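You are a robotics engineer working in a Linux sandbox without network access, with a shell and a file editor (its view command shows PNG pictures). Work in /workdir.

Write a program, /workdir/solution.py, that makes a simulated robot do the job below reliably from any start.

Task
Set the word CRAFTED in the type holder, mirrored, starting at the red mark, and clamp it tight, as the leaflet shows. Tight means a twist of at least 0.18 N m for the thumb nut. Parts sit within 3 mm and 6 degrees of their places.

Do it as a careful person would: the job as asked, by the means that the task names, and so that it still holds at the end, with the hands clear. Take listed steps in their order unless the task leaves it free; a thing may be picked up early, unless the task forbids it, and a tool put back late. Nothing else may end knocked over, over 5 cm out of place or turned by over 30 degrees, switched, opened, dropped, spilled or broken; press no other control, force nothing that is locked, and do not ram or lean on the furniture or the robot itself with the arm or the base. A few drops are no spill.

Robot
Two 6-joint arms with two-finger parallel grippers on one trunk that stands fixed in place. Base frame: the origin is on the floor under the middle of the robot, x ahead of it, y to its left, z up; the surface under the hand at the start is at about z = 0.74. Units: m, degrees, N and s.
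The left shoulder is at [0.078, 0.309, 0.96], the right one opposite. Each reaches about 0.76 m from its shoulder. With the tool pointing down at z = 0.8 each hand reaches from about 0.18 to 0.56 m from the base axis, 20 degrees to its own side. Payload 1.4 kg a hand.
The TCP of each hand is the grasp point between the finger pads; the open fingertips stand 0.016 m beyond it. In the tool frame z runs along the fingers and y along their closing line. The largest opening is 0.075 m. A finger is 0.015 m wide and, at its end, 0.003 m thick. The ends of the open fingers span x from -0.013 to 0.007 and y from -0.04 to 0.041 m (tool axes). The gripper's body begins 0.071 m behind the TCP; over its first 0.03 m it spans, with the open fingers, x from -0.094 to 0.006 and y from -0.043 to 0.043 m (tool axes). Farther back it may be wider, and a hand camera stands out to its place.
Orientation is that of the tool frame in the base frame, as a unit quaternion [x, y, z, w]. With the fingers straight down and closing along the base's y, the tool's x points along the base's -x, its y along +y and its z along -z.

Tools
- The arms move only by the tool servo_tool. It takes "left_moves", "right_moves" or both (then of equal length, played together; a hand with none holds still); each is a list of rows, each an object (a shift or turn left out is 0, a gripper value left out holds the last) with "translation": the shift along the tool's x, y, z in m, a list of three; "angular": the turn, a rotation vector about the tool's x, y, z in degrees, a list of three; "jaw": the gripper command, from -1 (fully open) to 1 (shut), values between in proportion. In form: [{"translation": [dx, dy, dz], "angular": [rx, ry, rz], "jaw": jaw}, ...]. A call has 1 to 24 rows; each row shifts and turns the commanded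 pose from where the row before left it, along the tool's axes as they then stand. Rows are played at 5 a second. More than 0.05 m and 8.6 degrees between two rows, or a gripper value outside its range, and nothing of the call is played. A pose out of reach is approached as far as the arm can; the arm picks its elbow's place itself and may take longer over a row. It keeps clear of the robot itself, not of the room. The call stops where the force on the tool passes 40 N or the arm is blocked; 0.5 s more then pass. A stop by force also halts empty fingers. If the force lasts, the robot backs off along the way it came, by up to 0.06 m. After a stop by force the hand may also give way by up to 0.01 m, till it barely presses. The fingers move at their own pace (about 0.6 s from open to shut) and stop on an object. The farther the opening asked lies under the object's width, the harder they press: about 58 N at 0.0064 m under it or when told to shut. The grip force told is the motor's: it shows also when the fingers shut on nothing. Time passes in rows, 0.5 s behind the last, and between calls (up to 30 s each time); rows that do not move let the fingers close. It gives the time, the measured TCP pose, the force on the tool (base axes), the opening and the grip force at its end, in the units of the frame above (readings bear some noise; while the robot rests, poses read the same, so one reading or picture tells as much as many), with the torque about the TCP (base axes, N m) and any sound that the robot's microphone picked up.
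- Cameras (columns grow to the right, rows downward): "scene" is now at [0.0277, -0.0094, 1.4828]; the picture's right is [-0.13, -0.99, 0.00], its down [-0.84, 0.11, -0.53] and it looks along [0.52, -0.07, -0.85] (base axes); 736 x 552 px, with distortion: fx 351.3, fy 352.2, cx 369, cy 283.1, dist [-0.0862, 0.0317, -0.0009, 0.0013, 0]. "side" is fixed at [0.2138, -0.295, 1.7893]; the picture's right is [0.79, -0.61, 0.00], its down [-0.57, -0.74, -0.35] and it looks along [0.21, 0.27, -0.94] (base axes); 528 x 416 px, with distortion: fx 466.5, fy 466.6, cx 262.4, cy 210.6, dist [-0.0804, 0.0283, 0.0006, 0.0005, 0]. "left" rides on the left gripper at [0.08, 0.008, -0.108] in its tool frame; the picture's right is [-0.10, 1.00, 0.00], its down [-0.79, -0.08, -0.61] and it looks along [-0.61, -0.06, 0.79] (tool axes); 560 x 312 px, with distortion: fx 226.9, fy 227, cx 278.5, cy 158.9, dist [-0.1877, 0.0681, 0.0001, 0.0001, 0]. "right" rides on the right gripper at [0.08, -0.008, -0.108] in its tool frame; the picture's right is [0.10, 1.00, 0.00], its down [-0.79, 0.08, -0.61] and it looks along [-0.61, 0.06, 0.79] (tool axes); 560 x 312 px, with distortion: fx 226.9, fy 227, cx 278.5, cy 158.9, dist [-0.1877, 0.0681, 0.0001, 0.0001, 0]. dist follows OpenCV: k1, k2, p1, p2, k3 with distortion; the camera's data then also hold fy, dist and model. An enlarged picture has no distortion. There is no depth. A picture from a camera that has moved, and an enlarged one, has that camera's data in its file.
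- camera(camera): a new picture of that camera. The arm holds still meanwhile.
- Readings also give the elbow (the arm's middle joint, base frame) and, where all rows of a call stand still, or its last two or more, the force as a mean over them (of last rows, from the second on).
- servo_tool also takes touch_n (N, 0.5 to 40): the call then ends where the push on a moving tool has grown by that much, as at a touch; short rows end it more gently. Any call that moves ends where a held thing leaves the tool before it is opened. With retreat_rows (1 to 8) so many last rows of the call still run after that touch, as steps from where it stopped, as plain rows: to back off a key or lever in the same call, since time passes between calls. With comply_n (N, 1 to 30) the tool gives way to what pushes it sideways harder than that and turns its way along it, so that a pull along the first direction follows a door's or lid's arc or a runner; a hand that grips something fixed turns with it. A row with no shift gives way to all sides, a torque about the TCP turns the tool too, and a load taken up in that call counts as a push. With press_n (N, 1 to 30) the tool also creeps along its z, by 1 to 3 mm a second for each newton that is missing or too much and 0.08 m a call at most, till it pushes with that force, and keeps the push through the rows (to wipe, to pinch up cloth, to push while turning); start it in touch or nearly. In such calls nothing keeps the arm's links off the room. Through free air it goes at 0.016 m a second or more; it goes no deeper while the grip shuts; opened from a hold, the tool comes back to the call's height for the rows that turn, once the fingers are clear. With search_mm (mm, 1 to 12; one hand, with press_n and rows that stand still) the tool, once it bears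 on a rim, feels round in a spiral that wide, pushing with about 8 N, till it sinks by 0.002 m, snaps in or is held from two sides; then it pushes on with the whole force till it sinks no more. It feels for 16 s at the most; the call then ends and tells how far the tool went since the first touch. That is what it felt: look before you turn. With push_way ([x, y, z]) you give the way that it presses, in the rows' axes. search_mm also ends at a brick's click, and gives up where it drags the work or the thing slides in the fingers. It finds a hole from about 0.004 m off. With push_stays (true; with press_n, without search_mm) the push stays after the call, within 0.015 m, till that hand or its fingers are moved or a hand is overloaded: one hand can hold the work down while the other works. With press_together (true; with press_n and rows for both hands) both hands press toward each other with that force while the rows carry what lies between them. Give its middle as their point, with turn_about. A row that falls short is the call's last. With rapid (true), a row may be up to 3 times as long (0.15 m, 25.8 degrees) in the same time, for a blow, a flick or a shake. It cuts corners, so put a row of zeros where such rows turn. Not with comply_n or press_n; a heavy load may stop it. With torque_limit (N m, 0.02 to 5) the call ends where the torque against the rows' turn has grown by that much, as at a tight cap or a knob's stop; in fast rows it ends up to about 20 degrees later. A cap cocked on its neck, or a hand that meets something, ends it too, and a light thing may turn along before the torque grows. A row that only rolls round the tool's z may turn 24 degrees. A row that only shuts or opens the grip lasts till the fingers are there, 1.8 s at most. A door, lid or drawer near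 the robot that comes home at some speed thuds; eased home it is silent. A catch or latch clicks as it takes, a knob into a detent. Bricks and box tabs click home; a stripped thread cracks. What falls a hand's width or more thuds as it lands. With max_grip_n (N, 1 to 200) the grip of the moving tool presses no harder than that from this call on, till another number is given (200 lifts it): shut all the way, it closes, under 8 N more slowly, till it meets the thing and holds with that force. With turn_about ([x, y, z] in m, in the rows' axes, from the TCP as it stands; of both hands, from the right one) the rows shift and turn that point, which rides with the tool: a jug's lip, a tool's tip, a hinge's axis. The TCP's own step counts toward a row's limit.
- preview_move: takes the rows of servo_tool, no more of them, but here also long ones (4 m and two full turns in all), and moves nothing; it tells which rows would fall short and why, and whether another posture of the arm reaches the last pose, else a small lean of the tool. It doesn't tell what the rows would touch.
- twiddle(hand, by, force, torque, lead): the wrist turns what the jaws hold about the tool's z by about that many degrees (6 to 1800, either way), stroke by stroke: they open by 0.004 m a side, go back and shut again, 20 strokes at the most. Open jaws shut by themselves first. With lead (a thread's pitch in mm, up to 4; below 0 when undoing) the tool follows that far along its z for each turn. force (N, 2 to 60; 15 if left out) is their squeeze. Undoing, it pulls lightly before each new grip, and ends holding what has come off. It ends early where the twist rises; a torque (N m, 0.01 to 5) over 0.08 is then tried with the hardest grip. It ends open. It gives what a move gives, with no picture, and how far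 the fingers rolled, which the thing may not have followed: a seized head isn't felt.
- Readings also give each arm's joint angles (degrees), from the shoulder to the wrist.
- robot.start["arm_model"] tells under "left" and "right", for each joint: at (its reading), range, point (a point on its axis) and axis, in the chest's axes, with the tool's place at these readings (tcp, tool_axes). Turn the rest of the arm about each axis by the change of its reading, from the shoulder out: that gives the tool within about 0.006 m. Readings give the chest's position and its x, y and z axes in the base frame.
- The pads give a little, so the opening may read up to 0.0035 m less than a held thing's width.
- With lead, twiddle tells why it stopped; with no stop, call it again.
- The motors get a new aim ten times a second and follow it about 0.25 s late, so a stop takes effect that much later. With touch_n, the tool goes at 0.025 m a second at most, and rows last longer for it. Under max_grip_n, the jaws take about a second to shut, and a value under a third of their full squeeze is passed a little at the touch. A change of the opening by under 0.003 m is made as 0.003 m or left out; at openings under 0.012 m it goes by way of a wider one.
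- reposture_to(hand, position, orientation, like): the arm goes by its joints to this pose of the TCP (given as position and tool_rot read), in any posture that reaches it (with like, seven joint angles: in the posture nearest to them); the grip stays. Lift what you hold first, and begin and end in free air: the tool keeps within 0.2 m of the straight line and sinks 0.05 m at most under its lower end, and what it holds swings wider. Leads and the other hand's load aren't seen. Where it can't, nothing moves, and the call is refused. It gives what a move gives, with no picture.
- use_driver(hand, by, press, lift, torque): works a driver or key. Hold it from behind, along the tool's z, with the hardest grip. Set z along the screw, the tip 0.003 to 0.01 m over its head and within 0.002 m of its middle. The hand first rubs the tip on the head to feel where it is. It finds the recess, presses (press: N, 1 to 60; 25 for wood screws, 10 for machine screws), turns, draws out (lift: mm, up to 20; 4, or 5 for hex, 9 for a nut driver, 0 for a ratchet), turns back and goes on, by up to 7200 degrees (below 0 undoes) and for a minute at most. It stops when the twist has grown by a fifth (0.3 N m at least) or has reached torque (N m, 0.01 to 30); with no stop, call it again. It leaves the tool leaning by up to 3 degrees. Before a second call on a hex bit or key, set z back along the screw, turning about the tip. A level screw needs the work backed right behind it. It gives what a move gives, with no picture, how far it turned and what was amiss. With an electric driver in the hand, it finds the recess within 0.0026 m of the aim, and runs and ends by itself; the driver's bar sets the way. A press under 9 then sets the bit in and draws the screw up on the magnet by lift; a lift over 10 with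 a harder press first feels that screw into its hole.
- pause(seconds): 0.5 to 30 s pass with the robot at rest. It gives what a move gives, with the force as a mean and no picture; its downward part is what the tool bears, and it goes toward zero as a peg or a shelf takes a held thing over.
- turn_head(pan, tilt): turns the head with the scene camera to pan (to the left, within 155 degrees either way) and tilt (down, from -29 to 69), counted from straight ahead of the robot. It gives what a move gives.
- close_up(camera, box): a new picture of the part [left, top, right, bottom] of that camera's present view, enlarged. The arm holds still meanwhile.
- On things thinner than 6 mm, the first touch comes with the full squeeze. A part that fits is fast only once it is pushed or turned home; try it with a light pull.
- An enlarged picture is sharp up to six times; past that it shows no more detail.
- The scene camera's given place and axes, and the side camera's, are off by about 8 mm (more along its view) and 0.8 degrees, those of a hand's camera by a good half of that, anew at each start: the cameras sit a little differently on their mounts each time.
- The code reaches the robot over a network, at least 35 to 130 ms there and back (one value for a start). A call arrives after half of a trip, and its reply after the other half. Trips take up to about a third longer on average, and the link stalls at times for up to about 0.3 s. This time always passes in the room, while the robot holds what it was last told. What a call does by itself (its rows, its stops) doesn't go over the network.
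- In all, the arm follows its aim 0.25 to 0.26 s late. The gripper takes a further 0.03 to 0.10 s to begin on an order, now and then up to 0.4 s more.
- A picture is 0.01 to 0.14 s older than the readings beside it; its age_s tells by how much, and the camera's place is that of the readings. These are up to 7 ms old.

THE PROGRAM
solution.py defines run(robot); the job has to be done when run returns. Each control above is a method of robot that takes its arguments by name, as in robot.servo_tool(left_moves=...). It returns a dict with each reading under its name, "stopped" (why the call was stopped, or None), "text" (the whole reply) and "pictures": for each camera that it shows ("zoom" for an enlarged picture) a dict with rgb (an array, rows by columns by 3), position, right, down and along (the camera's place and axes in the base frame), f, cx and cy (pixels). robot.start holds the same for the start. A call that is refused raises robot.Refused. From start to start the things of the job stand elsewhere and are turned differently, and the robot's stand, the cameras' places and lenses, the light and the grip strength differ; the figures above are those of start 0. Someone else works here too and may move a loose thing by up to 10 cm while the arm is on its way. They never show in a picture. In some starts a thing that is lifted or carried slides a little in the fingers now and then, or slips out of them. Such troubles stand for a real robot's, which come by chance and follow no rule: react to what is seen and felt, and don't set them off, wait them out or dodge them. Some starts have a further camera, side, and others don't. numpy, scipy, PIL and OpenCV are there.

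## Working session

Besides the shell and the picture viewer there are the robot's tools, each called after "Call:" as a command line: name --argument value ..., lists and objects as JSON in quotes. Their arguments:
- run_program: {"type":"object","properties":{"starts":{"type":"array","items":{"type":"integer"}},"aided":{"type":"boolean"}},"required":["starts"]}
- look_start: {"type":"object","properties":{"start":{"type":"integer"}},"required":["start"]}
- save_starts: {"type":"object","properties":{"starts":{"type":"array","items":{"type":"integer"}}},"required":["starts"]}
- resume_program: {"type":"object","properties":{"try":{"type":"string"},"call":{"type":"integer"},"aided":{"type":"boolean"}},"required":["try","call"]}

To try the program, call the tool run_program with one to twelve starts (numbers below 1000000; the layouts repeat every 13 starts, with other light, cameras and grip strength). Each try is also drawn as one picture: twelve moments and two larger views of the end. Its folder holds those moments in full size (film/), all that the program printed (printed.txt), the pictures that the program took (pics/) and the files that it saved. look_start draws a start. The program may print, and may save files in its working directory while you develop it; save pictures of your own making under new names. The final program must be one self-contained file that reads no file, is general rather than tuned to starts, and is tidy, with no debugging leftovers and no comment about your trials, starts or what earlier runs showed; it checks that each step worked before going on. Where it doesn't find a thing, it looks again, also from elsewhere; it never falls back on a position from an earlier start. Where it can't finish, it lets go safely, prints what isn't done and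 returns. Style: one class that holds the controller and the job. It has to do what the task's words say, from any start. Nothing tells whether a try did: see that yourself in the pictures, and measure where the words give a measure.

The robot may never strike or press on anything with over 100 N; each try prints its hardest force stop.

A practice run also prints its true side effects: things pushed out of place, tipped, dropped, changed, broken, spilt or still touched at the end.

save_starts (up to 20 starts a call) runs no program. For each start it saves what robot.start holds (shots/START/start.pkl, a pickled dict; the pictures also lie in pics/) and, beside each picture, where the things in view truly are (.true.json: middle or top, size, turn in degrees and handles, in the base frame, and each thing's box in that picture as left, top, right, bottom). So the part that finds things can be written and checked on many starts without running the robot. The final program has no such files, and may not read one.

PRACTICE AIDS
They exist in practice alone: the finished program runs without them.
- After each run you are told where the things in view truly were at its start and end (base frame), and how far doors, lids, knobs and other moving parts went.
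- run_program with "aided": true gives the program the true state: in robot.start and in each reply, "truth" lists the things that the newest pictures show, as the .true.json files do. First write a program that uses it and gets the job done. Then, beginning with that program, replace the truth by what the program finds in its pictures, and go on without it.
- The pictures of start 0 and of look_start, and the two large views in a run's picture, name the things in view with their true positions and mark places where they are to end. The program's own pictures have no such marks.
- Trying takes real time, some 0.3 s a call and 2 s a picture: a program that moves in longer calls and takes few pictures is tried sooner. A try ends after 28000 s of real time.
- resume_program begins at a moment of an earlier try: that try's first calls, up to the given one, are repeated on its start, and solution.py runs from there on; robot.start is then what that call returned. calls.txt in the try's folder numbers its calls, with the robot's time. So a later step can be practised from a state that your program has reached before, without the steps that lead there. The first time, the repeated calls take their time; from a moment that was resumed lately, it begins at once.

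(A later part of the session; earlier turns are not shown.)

```bash
cd /workdir; cat src/d_arm.py src/e_job.py
```

```text
# ---------------------------------------------------------------- the arms
# Joints, in degrees: swing, shoulder, elbow, wrist pitch, wrist side, roll.

ARM_BASES = {"left": (0.06, 0.3, 0), "right": (0.06, -0.3, 0)}
SHOULDER_OUT, UPPER_ARM, FOREARM, WRIST, HAND, HAND_OFFSET = 0.02, 0.264, 0.2523, 0.074, 0.1663, 0.044
ELBOW_CROOK = np.radians(13.76)
JOINT_RANGE = np.array([(-100, -60, 20, -85, -84, -116), (100, 100, 165, 85, 84, 116)])
STRETCHED = 45
DOWN = np.diag([-1.0, 1.0, -1.0])

# Friction and play make a joint's end place depend on the way it came, so exact moves always end in these directions.
APPROACH = np.array([-1, 1, 1, -1, 1, 1])
BACK_OFF = np.array([1.3, 0, 1.5, 0, 1.8, 1.6])
LAG_ON, LAG_BACK = np.array([0.37, 1.6, 0.3, 1.1, 1.0, 0.7]), np.array([0.43, 1.9, 1.25, 1.35, 1.2, 0.9])
PLAY = np.array([0.185, 0, 0, 0, 0.175, 0.12])

# An arm's error: six joint offsets, a shift of its base, and a twist of the tool that holds only near the present posture.
LOCAL_DOUBT = spread_of(0.0025, 0.7)
ARM_DOUBT = block_diag(np.diag([2.0, 2, 2, 2.5, 2.5, 2]) ** 2, np.eye(3) * 0.01 ** 2, LOCAL_DOUBT)


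def fk(base, q):
    swing, shoulder, elbow, wrist, side, roll = np.radians(q)
    out, left = np.array([np.cos(swing), np.sin(swing), 0]), np.array([-np.sin(swing), np.cos(swing), 0])
    fore, pitch = shoulder + elbow - ELBOW_CROOK, shoulder + elbow + wrist - np.pi / 2
    ahead, under = np.cos(pitch) * out - np.sin(pitch) * UP, -np.sin(pitch) * out - np.cos(pitch) * UP
    centre = (base + (SHOULDER_OUT + UPPER_ARM * np.sin(shoulder) + FOREARM * np.sin(fore)) * out
              + (UPPER_ARM * np.cos(shoulder) + FOREARM * np.cos(fore)) * UP + WRIST * ahead)
    z, y0 = np.cos(side) * ahead + np.sin(side) * left, np.cos(side) * left - np.sin(side) * ahead
    x, y = np.cos(roll) * under + np.sin(roll) * y0, np.cos(roll) * y0 - np.sin(roll) * under
    return pose(centre + HAND * z + HAND_OFFSET * x, np.column_stack([x, y, z]))


def ik(base, T):
    """Joints for a pose or an array of poses; out of reach, the elbow comes out straight."""
    x, z = T[..., :3, 0], T[..., :3, 2]
    centre = T[..., :3, 3] - HAND * z - HAND_OFFSET * x - base
    swing = np.arctan2(centre[..., 1], centre[..., 0])
    out = np.stack([np.cos(swing), np.sin(swing), 0 * swing], -1)
    side = np.arcsin(np.clip((z * np.cross(UP, out)).sum(-1), -1, 1))
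    pitch = np.arctan2(-z[..., 2], (z * out).sum(-1))
    r = np.hypot(centre[..., 0], centre[..., 1]) - SHOULDER_OUT - WRIST * np.cos(pitch)
    h = centre[..., 2] + WRIST * np.sin(pitch)
    fold = np.arccos(np.clip((r * r + h * h - UPPER_ARM ** 2 - FOREARM ** 2) / (2 * UPPER_ARM * FOREARM), -1, 1))
    shoulder = np.arctan2(r, h) - np.arctan2(FOREARM * np.sin(fold), UPPER_ARM + FOREARM * np.cos(fold))
    elbow = fold + ELBOW_CROOK
    under = -np.sin(pitch)[..., None] * out - np.cos(pitch)[..., None] * UP
    roll = np.arctan2((np.cross(under, x) * z).sum(-1), (under * x).sum(-1))
    return np.degrees(np.stack([swing, shoulder, elbow, pitch - shoulder - elbow + np.pi / 2, side, roll], -1))


def jacobian(base, q):
    """The tool's twist for a degree of each joint."""
    T = fk(base, q)
    return np.column_stack([gap(T, fk(base, q + 0.01 * joint)) / 0.01 for joint in np.eye(6)])


def lifted(base, q, rise):
    """Joints that put the TCP straight above where q has it, by the shoulder and the wrist alone."""
    q = np.array(q, float)
    goal = fk(base, q)[:3, 3] + rise * UP
    for _ in range(3):
        at = fk(base, q)[:3, 3]
        moves = np.column_stack([fk(base, q + np.eye(6)[k])[:3, 3] - at for k in (1, 3)])
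        q[[1, 3]] += np.linalg.lstsq(moves, goal - at, rcond=None)[0]
    q[3] = np.clip(q[3], -84, 84)
    return q


def strain(q):
    """A cost that grows as joints near their limits, and is infinite where they leave no room to work."""
    q = np.asarray(q)
    room = np.stack([q[..., 2] - 25, 150 - q[..., 2], 79 - np.abs(q[..., 3]), 78 - np.abs(q[..., 4]),
                     112 - np.abs(q[..., 5]), q[..., 1] + 25, 75 - np.abs(q[..., 0])], -1)
    cost = np.maximum(1 - room / [25, 10, 10, 15, 15, 10, 10], 0) ** 2 @ [3.5, 1, 1, 1, 1, 1, 1]
    return np.where(room.min(-1) < 0, np.inf, cost)


def between(a, b, count):
    return [a + (b - a) * (i + 1) / count for i in range(count)]


def rows_to(arm, T):
    """Rows of servo_tool that lead the arm's commanded pose on to T, rounded as finely as the robot takes them."""
    way, rows = gap(arm.aim, T), []
    for left in range(int(max(np.linalg.norm(way[:3]) / 0.048, np.degrees(np.linalg.norm(way[3:])) / 8.4)) + 1, 0, -1):
        step = inv(arm.aim) @ nudged(arm.aim, gap(arm.aim, T) / left)
        shift, spin = step[:3, 3].round(4), np.degrees(rotvec(step[:3, :3])).round(2)
        arm.aim = arm.aim @ pose(shift, Rotation.from_rotvec(np.radians(spin)).as_matrix())
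        rows.append({"translation": shift.tolist(), "angular": spin.tolist()})
    return rows


def jaw_for(opening):
    return float(np.clip(1 - opening / 0.038, -1, 1))


@lru_cache(1024)
def hand_turn(yaw, tilt):
    """The tool's axes with its closing line level: pointing down, tipped by tilt towards the heading yaw."""
    return turn("z", yaw) @ turn("y", -tilt) @ DOWN


def finger_face(step):
    """Points (x, z in mm) that fill the side view of a finger up to the gripper's body."""
    outline = np.array([(6.5, -71), (6.5, 8), (4.8, 15), (0, 16.5), (-9.8, 11.65), (-28.6, -13.7), (-94, -71)], np.float32)
    rim = [p + (q - p) * k for p, q in loop(outline) for k in np.arange(0, 1, step / np.linalg.norm(q - p))]
    grid = [(x, z) for x in np.arange(-30, 7, step) for z in np.arange(-14, 16, step)]
    return np.array(rim + [p for p in grid if cv2.pointPolygonTest(outline, p, False) > 0], float)


PAD = finger_face(1.0) * MM


@lru_cache(64)
def hand_points(opening_mm):
    """Points on the fingers, and on the gripper's body and the camera, in the tool frame."""
    face = finger_face(5.0)
    thickness = np.interp(face[:, 1], [-54, -30, -13.7, 16.5], [24.5, 14.5, 7.5, 3.1])
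    fingers = [np.column_stack([face[:, 0], s * (opening_mm / 2 + k * thickness), face[:, 1]]) for s in (-1, 1) for k in (0, 1)]
    body = [(x, y, z) for x, z in ((-94, -71), (-94, -101), (6, -71)) for y in range(-44, 45, 11)]
    camera = [(x, y, z) for x, z in ((69, -116), (80, -108), (91, -99), (100, -110), (108, -122)) for y in range(-24, 25, 12)]
    wrist = [point for z in (-140, -200) for point in ring(-44, 0, z, 40, 8)]
    return np.concatenate(fingers) * MM, np.array(body + camera + wrist) * MM


def clearance(points, obstacles):
    """The least distance from each set of points (last axis but one) to the obstacles, up to 0.03 m."""
    low, high = points.min(-2), points.max(-2)
    least = np.full(points.shape[:-2], 0.03)
    for item in obstacles:
        corners = apply(item.T, item.form.corners)
        near = np.all((low < corners.max(0) + 0.03) & (high > corners.min(0) - 0.03), -1)
        local = apply(inv(item.T), points[near])
        close = np.all((local > item.form.corners.min(0) - 0.03) & (local < item.form.corners.max(0) + 0.03), -1)
        distance = np.full(close.shape, 0.03)
        distance[close] = np.min([(local[close] @ planes[:, :3].T + planes[:, 3]).max(-1) for planes in item.form.hulls], 0)
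        least[near] = np.minimum(least[near], distance.min(-1))
    return least


def grip_pose(place, yaw, tilt, low, high, front=None, back=None):
    """The tool's pose with the fingertips down to height low on a thing that reaches up to high.

    What the pads cover is centred over place; or, along the heading, it ends at front or begins at back from there.
    """
    R = hand_turn(0, tilt)
    ahead, up = PAD @ R[0, [0, 2]], PAD @ R[2, [0, 2]]
    covered = ahead[up - up.min() < high - low]
    shift = front - covered.max() if front is not None else back - covered.min() if back is not None else -covered.mean()
    return flat([place[0], place[1], low - up.min()], yaw) @ pose([shift, 0, 0], R)


def bearing(item):
    """The heading that a thing's grips are counted from: towards its head if it lies, else its x."""
    return heading(item.T[:3, 2]) if item.stance in LYING else yaw_of(item.T)


def grip_on(item, swivel, tilt):
    """The tool's pose on a thing. The pads stay clear of a piece's side that meets its neighbour; far away, the tips alone take it."""
    corners, yaw = apply(item.T, item.form.corners), bearing(item) + swivel
    foot, top = corners[:, 2].min(), corners[:, 2].max()
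    if item.stance in LYING:
        edge = {0: {"back": 0.0135}, 180: {"front": -0.0135}}.get(swivel)
        return grip_pose(item.T[:3, 3] if edge else middle_of(item), yaw, tilt, foot + 0.0035, top, **edge or {})
    if item.name not in WIDTHS:
        return grip_pose(middle_of(item), yaw, tilt, max(foot + (0.0025 if item.name == "nut" else -0.0025), TABLE + 0.0008), top)
    side = (WIDTHS[item.name] / 2 - 1) * MM
    edge = {"front": 0.0055} if tilt > STRETCHED else {0: {"front": side}, 180: {"back": -side}}.get(swivel, {})
    return grip_pose(middle_of(item), yaw, tilt, foot + np.interp(tilt, [STRETCHED, 55], [0.0148, 0.0193]), min(top, foot + 0.027), **edge)


def plate_grip(plate, swivel, tilt, cant):
    """The tool's pose on the plate, canted about its length to gain reach."""
    middle = middle_of(plate)
    return pose(middle - 0.15 * MM * abs(cant) * UP, turn(plate.T[:3, 0], cant)) @ shifted(grip_on(plate, swivel, tilt), -middle)


def width_across(item, tool):
    """The least and the greatest width that the jaws may find on a thing."""
    corners = item.form.corners
    if item.name in WIDTHS:
        corners = corners[corners[:, 2] > 0.0125] if abs(item.T[:3, 2] @ tool[:3, 1]) < 0.1 else corners
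    span = np.ptp(apply(item.T, corners) @ tool[:3, 1])
    square = item.name == "nut" or np.abs(item.T[:3, :3].T @ tool[:3, 1]).max() > 0.985
    doubt = 0.0025 * (item.name == "brass")
    return (span if square else 0.012) - doubt, span + doubt


def hold_on(item, tool):
    """A thing's pose in the tool frame once the pads have centred it and turned it square."""
    middle = middle_of(item)
    across = item.T[:3, np.abs(item.T[:3, :3].T @ tool[:3, 1]).argmax()]
    angle = wrap(heading(tool[:3, 1]) - heading(across), 180) * (item.name != "nut")
    return shifted(inv(tool) @ flat(middle, angle) @ shifted(item.T, -middle), [0, -apply(inv(tool), middle)[1], 0])


def set_down_pose(form, hold, place, yaw, tilt):
    """The tool's pose that rests a held shape on the table at a place."""
    tool = pose(R=hand_turn(yaw, tilt))
    corners = apply(tool @ hold, form.corners)
    return shifted(tool, [*(place - corners.mean(0)[:2]), TABLE - corners[:, 2].min()])


# ---------------------------------------------------------------- the job

TRAVEL_HEIGHT = TABLE + 0.052
OVERVIEW = (0.5, 0.0, TABLE)
STAND = block("robot's stand", np.array([(-0.2, -0.42), (-0.2, 0.42), (0.2, 0.42), (0.2, -0.42)]), 0.135)
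SWIVELS, TILTS = np.arange(0, 360, 15), np.arange(-40, 56, 5)
AWKWARD = 0.5 * ((TILTS - 15) / 35) ** 2
SPOTS = np.array([(x, y) for x in np.arange(0.29, 0.48, 0.03) for y in np.arange(-0.28, 0.29, 0.04)])
SPARE, NUT_ROOM = 0.005, 0.042
NUT_DOWN = PLATE_TOP + 2.3
TWIST = 0.3
TIGHTENING = (1, -1, 1)
PATIENCE = 10


@cache
def spot_tools():
    """The tool's poses on a piece that stands on the table, by spot, heading and tilt."""
    tools = np.array([[grip_pose((0, 0), yaw, tilt, TABLE + 0.012, TABLE + 0.027) for tilt in TILTS] for yaw in SWIVELS])
    return np.array([shifted(tools, [*spot, 0]) for spot in SPOTS])


@cache
def spot_penalties():
    """What those poses cost by their tilt; infinite where the hand would come near the robot's stand."""
    body = hand_points(26)[1]
    room = np.array([clearance(placed(tools, body), [STAND]) for tools in spot_tools()])
    return np.where(room < 0.012, np.inf, AWKWARD)


def onward(efforts, ends):
    """The cost of going on from each spot and heading, given what each grip (arm, swivel, tilt) costs at its far end."""
    return np.min([(np.roll(efforts, -k, 2) + ends[:, None, None, k]).min((0, 3)) for k in range(len(SWIVELS))], 0) + 1.5


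def setback(reason):
    """A step went wrong in a way that a new look at the table may mend."""
    raise InterruptedError(reason)


class Typesetter:
    """Sets the word in the holder and clamps it: look at the table, do the next thing that is missing, look again."""

    def __init__(self, robot):
        self.robot = robot
        self.reply = robot.start
        self.lenses = robot.start["pictures"]
        self.arms = [self.new_arm(name) for name in ARM_BASES]
        self.head = None
        self.overview = None
        self.holder = self.plate = self.plate_home = self.turning = None
        self.fixtures, self.boards, self.loose, self.row = [], [], [], []
        self.nuts, self.tight = {}, []
        self.plate_on = False
        self.detours = self.stalls = 0

    # ------------------------------------------------------------ readings and motion

    def new_arm(self, name):
        base = np.add(ARM_BASES[name], [0, 0, self.reply["chest position"][2]])
        T = self.reading(name)
        q = ik(base, T)
        return Record(name=name, base=base, outward=np.sign(base[1]), read=q, slack=np.zeros(6), goal=q, aim=T, way=np.zeros(6), lag=LAG_ON.copy(),
                      error=np.zeros(15), doubt=ARM_DOUBT.copy(), looked_from=q, eye=inv(T) @ camera_pose(self.lenses[name]),
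                      opening=0.075, held=None, hold=None, hold_known=False, refuge=None, parked=False, calibrated=False)

    def reading(self, name):
        return pose(self.reply[name + "_position"], Rotation.from_quat(self.reply[name + "_tool_rot"]).as_matrix())

    def call(self, control, **arguments):
        reply = getattr(self.robot, control)(**arguments)
        if "left_position" in reply:
            self.reply = reply
            for arm in self.arms:
                arm.read = ik(arm.base, self.reading(arm.name))
                arm.opening = reply[arm.name + "_gripper_width"]
        return reply

    def true_pose(self, arm, q):
        """Where the fingers are when the links stand at q, by what the hand's camera has shown so far."""
        return nudged(shifted(fk(arm.base, q + arm.error[:6]), arm.error[6:9]), arm.error[9:])

    def tool(self, arm):
        return self.true_pose(arm, arm.read + arm.slack)

    def joints_for(self, arm, T):
        """The joint readings at which the fingers come to T, at the end of an exact move."""
        return ik(arm.base, shifted(nudged(T, -arm.error[9:]), -arm.error[6:9])) - arm.error[:6] + APPROACH * PLAY

    def play(self, arm, rows, **options):
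        """Send rows to the robot. Gives the reason if the arm stopped early; the command then rests at the measured pose."""
        arm.parked = False
        for first in range(-(-len(rows) % 24), len(rows), 24):
            reply = self.call("servo_tool", **{arm.name + "_moves": rows[max(first, 0):first + 24]}, **options)
            stopped = reply["stopped"] or "fell short" * any("out of reach" in key for key in reply)
            if stopped:
                arm.goal, arm.aim, arm.way = arm.read, self.reading(arm.name), np.zeros(6)
                return stopped
        return None

    def follow(self, arm, path, jaw=None, **options):
        """Lead the joints along a path, each aimed ahead by its lag."""
        rows = []
        for q in path:
            q = np.clip(q, *JOINT_RANGE)
            arm.way = np.where(np.abs(q - arm.goal) > 0.03, np.sign(q - arm.goal), arm.way)
            rows += rows_to(arm, fk(arm.base, q + arm.way * np.where(arm.way == APPROACH, arm.lag, LAG_BACK)))
            arm.slack, arm.goal = np.clip(arm.slack - (q - arm.goal), -PLAY, PLAY), q
        if jaw is not None:
            rows[0]["jaw"] = jaw
        return self.play(arm, rows, **options)

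    def relax(self, arm):
        """Take the command back to where the hand is, so that it neither presses nor springs when the jaws open."""
        arm.goal, arm.way = arm.read, np.zeros(6)
        self.play(arm, rows_to(arm, self.reading(arm.name)))

    def aim_afresh(self, arm):
        """Set the robot's command outright to the arm's goal; rows only change it, and it is altered where they fall short."""
        T = fk(arm.base, arm.goal)
        with suppress(self.robot.Refused):
            self.call("reposture_to", hand=arm.name, position=T[:3, 3].tolist(), like=self.reply[arm.name + "_joint angles"],
                      orientation=Rotation.from_matrix(T[:3, :3]).as_quat().tolist())
            arm.aim, arm.way = T, np.zeros(6)

    def move(self, arm, path, **options):
        if min(q[2] for q in path) < min(JOINT_RANGE[0, 2], arm.goal[2]) - 0.5:
            setback(f"the {arm.name} arm doesn't reach that far")
        if stopped := self.follow(arm, path, **options):
            setback(f"the {arm.name} arm {stopped}")

    def set_jaw(self, arm, opening, **options):
        self.call("servo_tool", **{arm.name + "_moves": [{"jaw": jaw_for(opening)}] * 7}, **options)

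    def upwards(self, arm, rise, step=0.012):
        count = int(abs(rise) / step) + 1
        return [lifted(arm.base, arm.goal, rise * (i + 1) / count) for i in range(count)]

    def hand_cloud(self, arm):
        """Points of the hand and of what it holds, in the tool frame."""
        points = list(hand_points(round(arm.opening / MM)))
        if arm.held:
            points.append(apply(arm.hold, arm.held.form.corners))
        return np.concatenate(points)

    def travel(self, arm, q, jaw=None):
        """Go to joints q, or to straight above them, just high enough to pass over everything."""
        cloud = self.hand_cloud(arm)

        def lowest(joints):
            return apply(self.true_pose(arm, joints), cloud)[:, 2].min()

        def route(corners):
            line = [p for a, b in zip(corners, corners[1:]) for p in between(a, b, int(np.max(np.abs(b - a) / [4, 5, 6, 7, 7, 7.5])) + 1)]
            heights = np.linspace(*np.maximum([lowest(arm.goal), lowest(q)], TRAVEL_HEIGHT), len(line) + 1)[1:]
            return [lifted(arm.base, p, height - lowest(p)) for p, height in zip(line, heights)]

        def room(path):
            return clearance(np.array([apply(self.true_pose(arm, p), cloud) for p in path]), self.fixtures + [STAND]).min()

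        def drawn_in(joints):
            return joints + 0.5 * (np.r_[joints[0], 15, 95, 55, joints[4:]] - joints)

        path = route([arm.goal, q])
        if room(path) < 0.015:
            path = max(path, route([arm.goal, drawn_in(arm.goal), drawn_in(q), q]), key=room)
        rise = TRAVEL_HEIGHT - lowest(arm.goal)
        self.move(arm, (self.upwards(arm, rise) if rise > 0.002 else []) + path, jaw=jaw)

    def settle(self, arm, q, across=0.004, along=0.004):
        """Come down on joints q from just above, and again while the readings are off by too much across or along the way."""
        for attempt in range(6):
            height = fk(arm.base, arm.goal)[2, 3] - fk(arm.base, q)[2, 3]
            path = self.upwards(arm, 0.036 - height) if height < 0.03 else []
            top, middle = lifted(arm.base, q, max(height, 0.036)) - APPROACH * BACK_OFF, lifted(arm.base, q, 0.021)
            self.move(arm, path + [top - APPROACH * 0.2, top] + between(top, middle, 5) + between(middle, q, 5))
            arm.lag = np.clip(arm.lag + 0.33 * APPROACH * (q - arm.read), LAG_ON - 1.2, LAG_ON + 1.2)
            miss = gap(fk(arm.base, q), fk(arm.base, arm.read)) / (1 + 0.1 * attempt)
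            if np.linalg.norm(miss[:2]) < across and abs(miss[2]) < along:
                return

    def park(self, arm):
        if not arm.parked:
            self.travel(arm, np.array([40 * arm.outward, -5, 105, 73, 0, 0]))
            self.aim_afresh(arm)
            arm.parked = True

    def hover(self, arm, q, jaw=None):
        """With the other arm out of the way, come to rest above joints q. It ends with an exact move, so that a look from there holds."""
        for other in self.arms:
            if other is not arm:
                self.park(other)
        self.travel(arm, q, jaw)
        self.settle(arm, arm.goal, 0.008, 0.006)

    # ------------------------------------------------------------ pictures

    def zoom(self, camera, eye, point, times):
        """A view of a camera at pose eye, enlarged around a point."""
        lens = self.lenses[camera]
        local = apply(inv(eye), point)
        xy = local[:2] / max(local[2], 0.02)
        xy /= max(1.0, np.linalg.norm(xy) / 1.3)
        r2 = xy @ xy
        pixel = np.array([lens["cx"], lens["cy"]]) + lens["f"] * xy * (1 + lens["dist"][0] * r2 + lens["dist"][1] * r2 * r2)
        size = np.array(lens["rgb"].shape[1::-1])
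        half = size / times / 2
        pixel = np.clip(pixel, half, size - half)
        return view_of(self.call("close_up", camera=camera, box=np.r_[pixel - half, pixel + half].tolist())["pictures"]["zoom"], eye)

    def obstacles(self, without=None):
        items = [self.holder, self.plate, *self.row, *self.nuts.values(), *self.loose, *self.fixtures]
        items = [item for item in items if item and not (item.name == "unknown" and self.on_holder(item))]
        return [item for item in items if item is not without and all(item is not arm.held for arm in self.arms)]

    def mounted(self):
        """What sits in its place in the holder."""
        return [*self.row, *[self.plate] * self.plate_on, *self.nuts.values()]

    def members(self, item):
        """The things that are measured as one with a thing: the holder goes with what sits still in it."""
        return [item] + [part for part in self.mounted() if item is self.holder and part is not self.turning]

    def assembly(self, item):
        return joined([(part.form, inv(item.T) @ part.T) for part in self.members(item)]) if item is self.holder else item.form

    def covers(self, arm, item):
        """What may hide parts of a thing from the hand's camera."""
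        tool, skipped = self.tool(arm), self.fixtures + self.members(item)
        parts = [(other.form, other.T) for other in self.obstacles(item) if other not in skipped and apart(other.T, item.T) < 0.2]
        if arm.held and arm.held is not item:
            parts.append((arm.held.form, tool @ arm.hold))
        return parts + [(finger_shape(round(arm.opening / MM, 1)), tool)]

    def calibrate_eye(self, arm):
        """Find where the hand's camera really sits, from its view of the fingertips."""
        self.travel(arm, ik(arm.base, pose([0.36, 0.2 * arm.outward, TABLE + 0.13], hand_turn(0, -5))))
        sights = []
        for opening in (0.016, 0.04, 0.075):
            self.set_jaw(arm, opening + 0.001)
            view = self.zoom(arm.name, arm.eye, [0, 0, 0.003], 3.2)
            sights.append((view, [(finger_shape(round(arm.opening / MM, 1)), pose())]))
        view, ((form, _),) = sights[-1]
        starts = [best_shift(view, form, pose(arm.eye[:3, 2] * depth * MM), (), 0.014)[1] for depth in range(-15, 16, 5)]
        fits = [refine(sights, T, pose(), spread_of(0.01, 0.2), reaches=(10, 8, 6, 6, 4, 4, 3, 2, 2)) for T in starts]
        best = max(fits, key=lambda result: result.support)
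        if best.support < 0.4:
            setback(f"the {arm.name} camera doesn't show the fingertips clearly")
        arm.eye = inv(best.T) @ arm.eye

    def error_map(self, arm, item):
        """How a thing's seen pose shifts with each part of the arm's error."""
        lever = np.eye(6)
        lever[:3, 3:] = np.cross(item.T[:3, 3] - self.tool(arm)[:3, 3], np.eye(3))
        return lever @ np.hstack([jacobian(arm.base, arm.read + arm.error[:6]), np.eye(6)[:, :3], np.eye(6)])

    def glance(self, arm, point, times):
        """A new view of the hand's camera. What was known of the arm's error fades with the way it has come since the last."""
        keep = np.exp(-np.linalg.norm(arm.read - arm.looked_from) / 40)
        fade = np.diag([1] * 9 + [keep] * 6)
        arm.error, arm.looked_from = fade @ arm.error, arm.read
        fresh = block_diag(np.eye(6) * 0.1 ** 2, np.eye(3) * 1e-7, (1 - keep ** 2) * LOCAL_DOUBT + spread_of(0.0008, 0.15))
        arm.doubt = fade @ arm.doubt @ fade + fresh
        return self.zoom(arm.name, self.tool(arm) @ arm.eye, point, times)

    def look(self, arm, item, reach, view):
        """Find a thing in a view of the hand's camera, and share what differs between the thing's pose and the arm's error."""
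        view.T = self.tool(arm) @ arm.eye
        H = self.error_map(arm, item)
        spread = item.doubt + H @ arm.doubt @ H.T
        found = locate(view, self.assembly(item), item.T, 4 * spread, self.covers(arm, item), reach)
        if found.support < 0.42 or found.count < 40:
            return False
        seen = inv(view.T) @ found.T
        along = np.r_[unit(item.T[:3, 3] - view.T[:3, 3]), 0, 0, 0]
        noise = found.spread + spread_of(0.0001, 0.1) + np.outer(along, along) * 0.0005 ** 2
        miss = gap(item.T, found.T)
        own = item.doubt
        if miss @ np.linalg.solve(spread + noise, miss) > 40:
            own = own + spread_of([0.02, 0.02, 0.004], [3, 3, 20])
        weight = np.linalg.inv(own + H @ arm.doubt @ H.T + noise)
        before = item.T
        for _ in range(3):
            miss = gap(item.T, self.tool(arm) @ arm.eye @ seen)
            arm.error = arm.error - arm.doubt @ H.T @ weight @ miss
            item.T = nudged(item.T, own @ weight @ miss)
        for part in self.mounted() * (item is self.holder):
            part.T = item.T @ inv(before) @ part.T
        arm.doubt = arm.doubt - arm.doubt @ H.T @ weight @ H @ arm.doubt
        return True

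    def look_at_held(self, arm, view):
        """Measure how the held thing sits in the fingers. Once that is known, its distance is kept unless it has clearly slid."""
        tool, item = self.tool(arm), arm.held
        view.T, item.T = tool @ arm.eye, tool @ arm.hold
        axes, covers = block_diag(tool[:3, :3], tool[:3, :3]), self.covers(arm, item)
        free = axes @ spread_of([0.002, 0.0007, 0.002], [1.5, 5, 1.5]) @ axes.T
        found = locate(view, item.form, item.T, free, covers, 0.006, axis=tool[:3, 1])
        if arm.hold_known:
            along = np.r_[unit(item.T[:3, 3] - view.T[:3, 3]), 0, 0, 0]
            same = fit(view, item.form, item.T, spread_of(0.0002, 0.3) - np.outer(along, along) * 0.000199 ** 2, covers, reaches=(3, 2, 2))
            found = found if found.support > same.support + 0.12 else same
        if found.support < 0.3:
            return False
        arm.hold, arm.hold_known = inv(tool) @ found.T, True
        return True

    def calibrate_arm(self, arm):
        """Learn the arm's joint offsets from the holder, seen from two postures."""
        towards = self.holder.T[:3, 3] - arm.base
        distance = min(np.linalg.norm(towards[:2]) - 0.06, 0.47)
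        place = arm.base * [1, 1, 0] + turn("z", heading(towards)) @ [distance, 0, TABLE + 0.13]
        seen = 0
        for swivel, tilt in ((0, 18), (-35, 25), (30, 12), (0, 30)):
            self.hover(arm, self.joints_for(arm, pose(place, hand_turn(heading(towards) + swivel * arm.outward, tilt))))
            seen += self.look(arm, self.holder, 0.02 if seen else 0.05, self.glance(arm, middle_of(self.holder), 1.4))
            if seen == 2:
                return
        if not seen:
            setback(f"the {arm.name} camera doesn't find the holder")

    def calibrate(self, arm):
        if not arm.calibrated:
            self.calibrate_eye(arm)
            self.calibrate_arm(arm)
            self.park(arm)
            arm.calibrated = True
```

```bash
cd /workdir; cat src/f_survey.py src/g_plan.py
```

```text
    # ------------------------------------------------------------ the survey of the table

    def head_view(self, point, times):
        return self.zoom("scene", self.head, point, times)

    def survey(self):
        """Park the arms and bring the list of things up to date; loose things that look unchanged are not examined again."""
        for arm in self.arms:
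            self.park(arm)
        if self.holder is None:
            self.call("turn_head", pan=(0, 15, -15)[self.stalls % 3], tilt=56)
            self.head, self.overview = camera_pose(self.call("camera", camera="scene")["pictures"]["scene"]), None
        view = self.head_view(OVERVIEW, 1.3)
        sight = sight_of(view, lambda point: self.head_view(point, 5.8))
        changed, self.overview = differences(self.overview, view), view
        self.loose = [item for item in self.loose if item.support > 0.5 and not (changed & silhouette(view, item, 2)).any()]
        close = self.find_holder(sight)
        self.find_fixtures(sight)
        if self.plate is None or self.on_holder(self.plate) or (changed & silhouette(view, self.plate, 4)).any():
            self.find_plate(sight)
        if self.plate is None and len(self.row) == len(ROW):
            self.read_plate(close)
        if len(self.row) < len(ROW) or self.plate and not self.on_holder(self.plate):
            self.read_row(close)
        self.read_studs(close)
        self.find_loose(sight)

    def find_fixtures(self, sight):
        """The leaflet, the duster and the boards."""
        view, seen, free = sight.view, sight.materials, sight.table & ~silhouette(sight.view, self.holder, 2)
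        self.fixtures, self.boards = [], []
        solid = morph(morph((seen.grey | seen.red) & free & (seen.light > -0.15), cv2.MORPH_CLOSE, 15), cv2.MORPH_OPEN, 17)
        for pixels in blobs(solid, 3000):
            points = on_plane(view, pixels, TABLE)[:, :2]
            right, left = (points[np.argmin(points @ [1, s])] for s in (1, -1))
            along = unit(left - right)
            back = np.array([along[1], -along[0]])
            right, left = (right + along * extreme + back * ((points - right) @ back).min()
                           for extreme in (-0.008, (left - right) @ along + 0.008))
            self.fixtures.append(block("leaflet", [right, left, left + 0.2 * back, right + 0.2 * back], 0.25, 0.1 * back))
            free &= ~silhouette(view, self.fixtures[-1], 1)
        for pixels in blobs(morph(morph(seen.brass & free, cv2.MORPH_CLOSE, 3), cv2.MORPH_OPEN, 9), 1500):
            cloth = filled(view, pixels, 4) & ~seen.green
            outline = cv2.convexHull(on_plane(view, np.argwhere(cloth)[:, ::-1], TABLE)[:, :2].astype(np.float32))[:, 0]
            self.fixtures.append(block("duster", outline.astype(float), 0.034))
            free &= ~morph(cloth, cv2.MORPH_DILATE, 5)
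        for pixels in blobs(morph(morph(seen.wood & free, cv2.MORPH_OPEN, 3), cv2.MORPH_CLOSE, 5), 2000):
            self.boards.append(block("board", oblong(view, pixels, TABLE + BOARD / 2).corners, BOARD))
        self.fixtures += self.boards

    def ground(self, place):
        """The height of the table, the board or the holder at a place."""
        supports = [self.holder, *self.boards, *[self.plate] * self.plate_on]
        return max(TABLE, *(1 - cast(item.form, item.T, [place[0], place[1], 1], -UP[None])[0][0] for item in supports))

    def footing(self, view, point, height):
        """Where a thing rests if a spot at this height over its foot is seen in line with a point."""
        for level in TABLE + np.array([SLOT_FLOOR * MM, PLATE_TOP * MM, HOLDER_TOP * MM, BOARD, 0]):
            place = on_plane(view, project(view, point), level + height) - height * UP
            if abs(self.ground(place) - level) < 0.002:
                break
        return place

    def on_holder(self, item, margin=0.01):
        x, y, _ = np.abs(apply(inv(self.holder.T), middle_of(item)))
        return x < HOLDER_END * MM + margin and y < 0.03 + margin

    def find_holder(self, sight):
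        """Find the holder by its shape and its red mark. Gives a close view of it, whose pose is put right by it."""
        form, mark = holder_shape(), [0.053, -0.028, 0]
        marks = [on_plane(sight.view, pixels.mean(0), TABLE + 0.015) for pixels in blobs(sight.materials.red & sight.table, 20)]
        guesses = [flat([*bar.middle, TABLE], bar.yaw + half) for bar in dark_bars(sight) for half in (0, 180)]
        guesses = [T for T in guesses if any(apart(apply(T, mark), point) < 0.025 for point in marks)]
        if self.holder:
            still = any(apart(apply(self.holder.T, mark), point) < 0.012 for point in marks)
            guesses.insert(0 if still else len(guesses), self.holder.T)
        for T in guesses:
            view = self.head_view(apply(T, [0, 0, 0.015]), 5.5)
            covers = [(item.form, T @ inv(self.holder.T) @ item.T) for item in self.mounted()] if self.holder else ()
            found = locate(view, form, T, spread_of([0.015, 0.015, 0.0003 if self.holder else 0.015], [0.3, 0.3, 3]), covers, 0.02)
            if found.support > 0.35:
                break
        else:
            self.holder, self.plate, self.plate_on, self.row, self.nuts = None, None, False, [], {}
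            setback("the holder is not to be seen")
        level = flat([*found.T[:2, 3], TABLE], yaw_of(found.T))
        view.T = level @ inv(found.T) @ view.T
        if self.holder is None:
            self.head = sight.view.T = view.T
        for part in self.mounted():
            part.T = level @ inv(self.holder.T) @ part.T
        self.holder = thing("holder", form, level, doubt=spread_of([0.0015, 0.0015, 0.0005], [0.15, 0.15, 0.8]))
        sight.close_views.append(view)
        return view

    def find_plate(self, sight):
        """Find the plate on its rails or elsewhere on the table."""
        form, self.plate, self.plate_on = plate_shape(), None, False
        for bar in dark_bars(sight):
            if apart(bar.middle, self.holder.T) > 0.04 and not self.plate:
                ground = self.ground(bar.middle)
                T = flat([*bar.middle, ground + RAILS * (ground > TABLE)], wrap(bar.yaw + 90, 180) - 90)
                view = sight.closer(T[:3, 3])
                sight.close_views.append(view)
                found = locate(view, form, T, spread_of([0.01, 0.01, 0.0001], [0.1, 0.1, 3]), (), 0.015)
                if found.support > 0.45:
                    self.plate = thing("plate", form, found.T, doubt=spread_of([0.002, 0.002, 0.003], [2, 2, 1]))
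                    self.plate_home = found.T

    def read_plate(self, close):
        """Find the plate seated on the holder or lying askew on it."""
        form, seat, covers = plate_shape(), self.holder.T @ pose([0, 0, PLATE_SEAT * MM]), [(item.form, item.T) for item in self.row]
        seated = fit(close, form, seat, spread_of(0.0003, 0.2), covers, reaches=(3, 2, 2))
        askew = [locate(close, form, nudged(seat, [0, 0, 0.016, 0, 0, np.radians(angle)]), spread_of([0.02, 0.02, 0.002], [3, 3, 4]), (), 0.04)
                 for angle in range(-12, 13, 6) if seated.support < 0.5]
        best = max([seated, *askew], key=lambda found: found.support + 0.1 * (found is seated))
        if best.support > 0.3:
            self.plate_on = best is seated
            self.plate = thing("plate", form, seat if self.plate_on else best.T, doubt=spread_of([0.004, 0.004, 0.006], [5, 3, 1]))

    def read_row(self, view):
        """The pieces that stand in their places in the slot. A new one counts only if it is pushed well up to the others."""
        holder, known, self.row = self.holder.T, len(self.row), []
        for name in ROW:
            form, T = piece_shape(name), holder @ packed(name)
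            if name in GLYPHS:
                match = read_face(view, apply(T, [-0.001, 0, 0]), T[2, 3] + 0.03, 0.004, name)
                if match.name != name or match.score < 0.55 or abs(wrap(match.yaw - yaw_of(holder))) > 15:
                    break
                T = flat([*match.place, T[2, 3]], yaw_of(holder))
            covers = [(self.holder.form, holder), (plate_shape(), holder @ pose([0, 0, PLATE_SEAT * MM]))]
            covers += [(item.form, item.T) for item in self.row[-1:]]
            found = fit(view, form, T, spread_of([0.003, 0.003, 0.0001], [0.3, 0.3, 3]), covers, 0.003 * (name == SPACER))
            x, y, _ = apply(inv(holder @ packed(name)), found.T[:3, 3])
            play = 0.003 if len(self.row) < known or name == SPACER else min(0.0016 + 0.0004 * (self.stalls - (name == WORD[-1])), 0.0026)
            self.note2("row", name, round(found.support, 2), round(x * 1e3, 1), round(y * 1e3, 1))
            if name == SPACER and (found.support < 0.5 or any(item.name == SPACER and item.sure for item in self.loose)):
                break
            if found.support < 0.35 or abs(y) > 0.0013 or abs(x) > play:
                break
            self.row.append(thing(name, form, holder @ packed(name) @ pose([x, 0, 0])))

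    def read_studs(self, view):
        """The nuts that sit on the studs."""
        self.nuts = {}
        for side in (1, -1) * self.plate_on:
            fits = [fit(view, nut_shape(), self.holder.T @ pose([side * STUD_AT * MM, 0, z * MM]), spread_of([0.0002, 0.0002, 0.002], 0.3))
                    for z in (PLATE_TOP, PLATE_TOP + 3, THREAD_START)]
            found = max(fits, key=lambda result: result.support)
            self.note2("stud", side, round(found.support, 2), round((found.T[2, 3] - TABLE) * 1e3, 1))
            if found.support > 0.45 and found.T[2, 3] < TABLE + (THREAD_START + 2) * MM:
                self.nuts[side] = thing("nut", nut_shape(), found.T, doubt=spread_of([0.0002, 0.0002, 0.002], 0.5))

    def unexplained(self, sight):
        """The part of a view where a loose thing may yet be found."""
        view, seen = sight.view, sight.materials
        holder = silhouette(view, self.holder, 2)
        free = sight.table & (~holder | seen.brass | (seen.light > np.median(np.r_[seen.light[holder], 0]) + 0.5))
        for item in [*self.row, *self.nuts.values(), *self.loose, *self.fixtures[:-len(self.boards) or None]]:
            free &= ~silhouette(view, item, 2)
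        if self.plate and not self.plate_on:
            free &= ~silhouette(view, self.plate, 2) | morph(seen.brass, cv2.MORPH_OPEN, 4)
        for x in (-STUD_AT, STUD_AT):
            free &= ~filled(view, project(view, apply(self.holder.T, np.array(box(x - 3, x + 3, -3, 3, HOLDER_TOP, STUD_TOP)) * MM)), 2)
        for arm in self.arms:
            fingers, body = (apply(self.tool(arm), points) for points in hand_points(round(arm.opening / MM)))
            for points in np.split(fingers, 2) + [body] * arm.parked:
                free &= ~filled(view, project(view, points), 6)
        return free

    def find_loose(self, sight):
        """Name the small brass and grey things that aren't known yet."""
        view, seen, free = sight.view, sight.materials, self.unexplained(sight)
        bare = ~np.any([silhouette(view, item, 4) for item in [self.holder, *self.boards]], 0)
        for mask, least, examine in ((seen.brass | seen.wood & bare, 1e-4, self.examine_brass), (seen.grey, 0.5e-4, self.examine_grey)):
            for _ in range(25):
                left = blobs(morph(mask & free, cv2.MORPH_OPEN, 2))
                if not left:
                    break
                centre = on_plane(view, left[0].mean(0), TABLE + 0.018)
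                if len(left[0]) * (np.linalg.norm(centre - view.T[:3, 3]) / view.f) ** 2 < least:
                    break
                item = examine(close_view(sight, centre), centre, on_plane(view, left[0], TABLE + 0.018))
                if item and silhouette(view, item, 2)[tuple(left[0].astype(int).T[::-1])].mean() > 0.15:
                    item.sure = item.stance == "upright" and item.support > 0.55 and not self.on_holder(item, 0.03)
                    free &= ~silhouette(view, item, 2)
                else:
                    outline = oblong(view, left[0], TABLE + 0.015).corners
                    item = block("unknown", outline + 0.002 * unit(outline - outline.mean(0) + 1e-4), 0.03)
                    free &= ~filled(view, left[0], 1)
                self.loose.append(item)

    def examine_brass(self, view, centre, points):
        """The letter that stands near centre, or else how a brass piece lies there."""
        level = TABLE + 0.033
        match = read_face(view, read_face(view, centre, level, min(np.abs(points - centre).max(), 0.03)).place, level, 0.008)
        if match.score > 0.52:
            form, foot = piece_shape(match.name), self.footing(view, [*match.place, level], 0.03)
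            found = fit(view, form, flat(foot, match.yaw), spread_of([0.002, 0.002, 0.0002], [0.3, 0.3, 5]))
            if match.score + found.support > 1.22:
                return thing(match.name, form, found.T, support=max(match.score, found.support))
        return self.best_guess(view, centre, [("brass", piece_shape("brass"), stance) for stance in (*LYING, "head")], 0.4)

    def examine_grey(self, view, centre, points):
        nut = self.best_guess(view, centre, kinds_of("nut")[:1], 0.35)
        if nut and nut.support > 0.55:
            return nut
        return self.best_guess(view, centre, kinds_of(SPACER)[:3], nut.support + 0.1 if nut else 0.4) or nut

    def best_guess(self, view, centre, kinds, least, reach=0.008, spread=spread_of([0.003, 0.003, 0.0002], [0.5, 0.5, 8])):
        """Try each kind (name, shape, stance) at all yaws near a point; the best fit, if its support is enough."""
        guesses = []
        for name, form, stance in kinds:
            height = np.ptp(form.corners @ STANCES[stance][2])
            foot = self.footing(view, centre, 0.7 * height)
            for yaw in range(0, 1 if (name, stance) == ("nut", "upright") else 360, 15):
                score, T = best_shift(view, form, resting(form, STANCES[stance], foot, yaw), (), reach)
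                T = resting(form, STANCES[stance], self.footing(view, middle_of(thing(name, form, T)), height / 2), yaw)
                guesses.append((score, thing(name, form, T, stance)))
        best = None
        for _, item in sorted(guesses, key=lambda guess: -guess[0])[:10]:
            found = fit(view, item.form, item.T, spread, reaches=(5, 4, 3, 2, 2) if reach < 0.01 else (10, 8, 6, 5, 4, 3, 2, 2))
            if found.support > least:
                best, least, item.T, item.support = item, found.support, found.T, found.support
        return best

    def inspect(self, item, name):
        """Look at a doubtful thing from close by, to tell whether it is the one named and how it rests."""
        centre = middle_of(item)
        tools = np.array([pose(centre + 0.035 * UP, hand_turn(yaw, tilt)) for yaw in SWIVELS for tilt in (0, 10, 20, 30, 40, 50)])
        tools[:, :3, 3] += 0.02 * tools[:, :3, 0] - 0.02 * tools[:, :3, 2]
        costs = np.array([self.reach_cost(arm, tools) for arm in self.arms]) + self.tightness(tools, 0.075, None)
        costs += np.abs(tools[:, 2, 0]) + np.cos(np.arange(len(tools)) * (1 + self.stalls)) * 0.2 * self.stalls
        a, k = np.unravel_index(costs.argmin(), costs.shape)
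        found = None
        if np.isfinite(costs[a, k]):
            self.hover(self.arms[a], self.joints_for(self.arms[a], tools[k]), jaw=-1)
            view = self.glance(self.arms[a], centre, 2.2)
            found = self.best_guess(view, centre, kinds_of(name), 0.45, 0.016, spread_of([0.006, 0.006, 0.005], [12, 12, 10]))
        if found is None:
            item.name, item.tried = "unknown", item.tried + [name]
            return
        if name in GLYPHS and found.stance == "upright":
            face = apply(found.T, [0, 0, 0.03])
            match = read_face(view, face, face[2], 0.004)
            found.name, found.form = match.name, piece_shape(match.name)
            found.T = found.T @ flat((0, 0, 0), 90 * round((match.yaw - yaw_of(found.T)) / 90))
        found.sure, found.doubt = True, spread_of([0.0015, 0.0015, 0.0015], 3)
        self.loose = [other for other in self.loose if other is not item] + [found]

    def look_around(self):
        """Look over the table with the hands' cameras, for what the head doesn't show."""
        for arm in self.arms:
            for swing in (-35, -5, 25):
                self.hover(arm, np.array([swing * arm.outward, 20, 75, 55, 0, 0]), jaw=-1)
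                ahead = self.tool(arm) @ arm.eye @ [0, 0, 0.2, 1]
                sight = sight_of(self.glance(arm, ahead[:3], 1.2), lambda point: self.glance(arm, point, 2.5))
                if self.plate is None:
                    self.find_plate(sight)
                self.find_loose(sight)

    def find(self, name, near):
        """The loose thing of this name that is nearest to a place; doubtful things are inspected until one is sure."""
        for looked_around in (False, True):
            alike = [name] + ["brass"] * (name in GLYPHS) + ["unknown"] + [SPACER, "nut"] * (name not in GLYPHS and looked_around)
            while candidates := [item for item in self.loose if item.name in alike and name not in item.tried]:
                item = min(candidates, key=lambda c: alike.index(c.name) + apart(middle_of(c), near) - self.on_holder(c) / 2)
                if item.sure and item.name in alike[:1] + ["brass"]:
                    return item
                if item.sure:
                    item.tried = item.tried + [name]
                else:
                    self.inspect(item, name)
            if not looked_around:
                self.look_around()
        self.overview = None
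        return setback(f"the {name} is not to be seen")

    # ------------------------------------------------------------ planning

    def tightness(self, tools, opening, item, grace=0.0):
        """A cost for each of some tool poses that grows as the hand nears other things, and is infinite where it would touch them."""
        fingers, body = (placed(tools, points) for points in hand_points(round(opening / MM)))
        others = self.obstacles(item) + [STAND]
        room = np.minimum(clearance(fingers, others), np.minimum(clearance(body, others), body[..., 2].min(1) - TABLE) - 0.005)
        return np.where((room < 0.001 - grace) | (fingers[..., 2].min(1) < TABLE - grace), np.inf, 2 * np.maximum(1 - room / 0.008, 0) ** 2)

    def reach_cost(self, arm, tools):
        nominal = tools.copy()
        nominal[..., :3, 3] -= arm.error[6:9]
        return strain(ik(arm.base, nominal) - arm.error[:6])

    def grip_costs(self, item, swivels, spare, without):
        """What it costs each arm to have its hand on a thing, by swivel and tilt."""
        costs = np.full((len(self.arms), len(SWIVELS), len(TILTS)), np.inf)
        for k in np.flatnonzero(np.isin(SWIVELS, swivels)):
            tools = np.array([grip_on(item, SWIVELS[k], tilt) for tilt in TILTS])
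            costs[:, k] = [self.reach_cost(arm, tools) + AWKWARD for arm in self.arms]
            able = np.isfinite(costs[:, k]).any(0)
            costs[:, k, able] += self.tightness(tools[able], width_across(item, tools[0])[1] + 2 * spare, without)
        return costs

    def spot_costs(self, arm, item):
        """How hard it is for an arm to work on a thing on the table, by spot, heading and tilt."""
        others = self.obstacles(item)
        near, far = (clearance(np.array([ring(*spot, TABLE + 0.003, radius, 12) for spot in SPOTS]), others) for radius in (0.02, 0.065))
        return self.reach_cost(arm, spot_tools()) + spot_penalties() + np.where(near < 0.02, np.inf, 1 - far / 0.03)[:, None, None]

    def plan(self, item, goal, wanted):
        """The next move that brings a thing towards its goal: straight there, or first to a free spot, turned or set upright."""
        swivels = SWIVELS if item.name == "nut" else (0, 180)
        turns = swivels if item.name in ("nut", SPACER) else (0,)
        ends = self.grip_costs(thing(item.name, item.form, goal), swivels, 0.0, item)
        ends[..., TILTS > STRETCHED] = np.inf
        twins = np.array([np.roll(ends, -int(angle / 15), 1) for angle in turns])
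        picks = self.grip_costs(item, SWIVELS, SPARE, item)
        if item.name != "nut":
            picks += np.array([0, 3, 4, np.inf])[np.abs(wrap(SWIVELS, 90)).astype(int) // 15, None]
        direct = picks + twins
        twin, a, k, j = np.unravel_index(direct.argmin(), direct.shape)
        limit = direct.min() if wanted and lean_of(item.T) < 8 else np.inf
        detour = self.plan_detour(item, picks, twins.min(0), limit - 2 * self.detours)
        if detour or not np.isfinite(limit):
            return detour
        item.T = item.T @ flat((0, 0, 0), -turns[twin])
        return Record(arm=self.arms[a], grip=inv(item.T) @ grip_on(item, (SWIVELS[k] + turns[twin]) % 360, TILTS[j]), rest=None)

    def plan_detour(self, item, picks, ends, limit):
        """The best move to a free spot, if it and what must follow cost less than limit."""
        efforts = np.array([self.spot_costs(arm, item) for arm in self.arms])
        then = onward(efforts, ends)
        options = [(picks, TILTS, then)]
        if item.stance != "upright":
            then = np.minimum(then, then.min() + 4)
            then = np.roll(then + np.roll(then, 12, 1), 6 * (item.stance == "front"), 1) / 2
            swing, allowed = (98, 20) if item.stance == "front" else (90, 12)
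            options, rightings = [], np.full_like(picks, np.inf)
            for k, sign in ((0, 1), (12, -1)):
                tilts = np.clip(np.round((TILTS + sign * swing) / 5).astype(int) * 5, -35, 45)
                lean = np.abs(TILTS + sign * swing - tilts)
                extra = np.full(picks.shape[1:], np.inf)
                extra[k] = np.where(lean > allowed, np.inf, 1.5 * (lean / allowed) ** 2)
                options.append((picks + extra, tilts, then))
                rest = (efforts + then[..., None]).min((1, 2))[:, np.searchsorted(TILTS, tilts)]
                rightings = np.minimum(rightings, extra + rest[:, None])
            options.append((picks, TILTS, onward(efforts, rightings)))
        best = None
        for takes, tilts, then in options:
            a, k, j = np.nonzero(np.isfinite(takes))
            squared = k if item.name == "nut" else (k + 3) // 6 * 6
            yaw = (squared[:, None] + np.arange(len(SWIVELS))) % len(SWIVELS)
            total = takes[a, k, j][:, None, None] + efforts[a[:, None], :, yaw, np.searchsorted(TILTS, tilts[j])[:, None]] + then.T
            for index in np.argsort(total, None)[:1500]:
                n, y, spot = np.unravel_index(index, total.shape)
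                if total[n, y, spot] >= limit:
                    break
                pick = grip_on(item, SWIVELS[k[n]], TILTS[j[n]])
                hold = hold_on(item, pick)
                tool = set_down_pose(item.form, hold, SPOTS[spot], SWIVELS[yaw[n, y]], tilts[j[n]])
                cost = total[n, y, spot] + self.tightness(tool[None], width_across(item, pick)[1] + 2 * SPARE, item)[0]
                if cost < limit:
                    best, limit = Record(arm=self.arms[a[n]], grip=inv(item.T) @ pick, rest=tool @ hold), cost
        return best

    def plan_plate(self, plate, goal):
        """The move of the plate to its goal. Far away it is taken with a cant, which it may lose in the fingers."""
        ways = np.array(list(product((0, 180), TILTS[TILTS >= 0], (0, -3, 3, -6, 6))))
        picks, squares = (np.array([plate_grip(plate, *way) for way in ways * [1, 1, k]]) for k in (1, 0))
        width = width_across(plate, squares[0])[1]
        awkward = ((ways[:, 1] - 15) / 35) ** 2 + (ways[:, 2] / 6) ** 2 + self.tightness(picks, width + 2 * SPARE, plate)
        best, least = None, np.inf
        for arm, half in product(self.arms, (0, 180)):
            turned = plate.T @ flat((0, 0, 0), half)
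            ends = [shifted(goal, 0.004 * UP) @ inv(turned) @ tools for tools in (picks, squares)]
            costs = awkward + self.reach_cost(arm, picks) + np.mean([self.reach_cost(arm, tools) for tools in ends], 0)
            costs += self.tightness(ends[0], width, plate)
            if costs.min() < least:
                best, least = Record(arm=arm, turned=turned, grip=inv(turned) @ picks[costs.argmin()], rest=None), costs.min()
        if best:
            plate.T = best.turned
        return best

    def refuge(self, arm, item):
        """Where the thing just taken can be put down if its move fails: back where it was, unless that is on the holder."""
        if not self.on_holder(item):
            return item.T
        if item.name == "plate":
            return self.plate_home @ flat((0, 0, 0), 180 * (self.plate_home[:3, 0] @ item.T[:3, 0] < 0))
        tilt = np.abs(TILTS - np.degrees(np.arcsin(-self.tool(arm)[2, 0]))).argmin()
        efforts = self.spot_costs(arm, item)[..., tilt]
        spot, yaw = np.unravel_index(efforts.argmin(), efforts.shape)
        return set_down_pose(item.form, arm.hold, SPOTS[spot], SWIVELS[yaw], TILTS[tilt]) @ arm.hold

    def plan_strokes(self, nut):
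        """The arm, tilt and headings of the widest stroke that turns a nut on its stud."""
        best = None
        for arm in self.arms:
            yaws = heading(nut.T[:3, 3] - arm.base) + np.arange(90, -91, -5)
            for tilt in range(10, 41, 5):
                tools = np.array([self.stroke_pose(nut, yaw, tilt) for yaw in yaws])
                cost = self.reach_cost(arm, tools) + 0.5 * self.tightness(tools, NUT_ROOM, nut)
                for limit in (0.2, 0.5, 1, 2):
                    for run in np.split(np.arange(len(yaws)), np.flatnonzero(np.diff(cost < limit)) + 1):
                        merit = len(run) - 0.2 * abs(tilt - 15) - 20 * limit
                        if len(run) > 8 and cost[run[0]] < limit and (best is None or merit > best.merit):
                            best = Record(arm=arm, nut=nut, tilt=tilt, first=yaws[run[0]], last=yaws[run[-1]], merit=merit)
        return best

    def stroke_pose(self, nut, yaw, tilt):
        return grip_pose(nut.T[:3, 3], yaw, tilt, nut.T[2, 3] + 0.004, nut.T[2, 3] + NUT_HEIGHT * MM)
```

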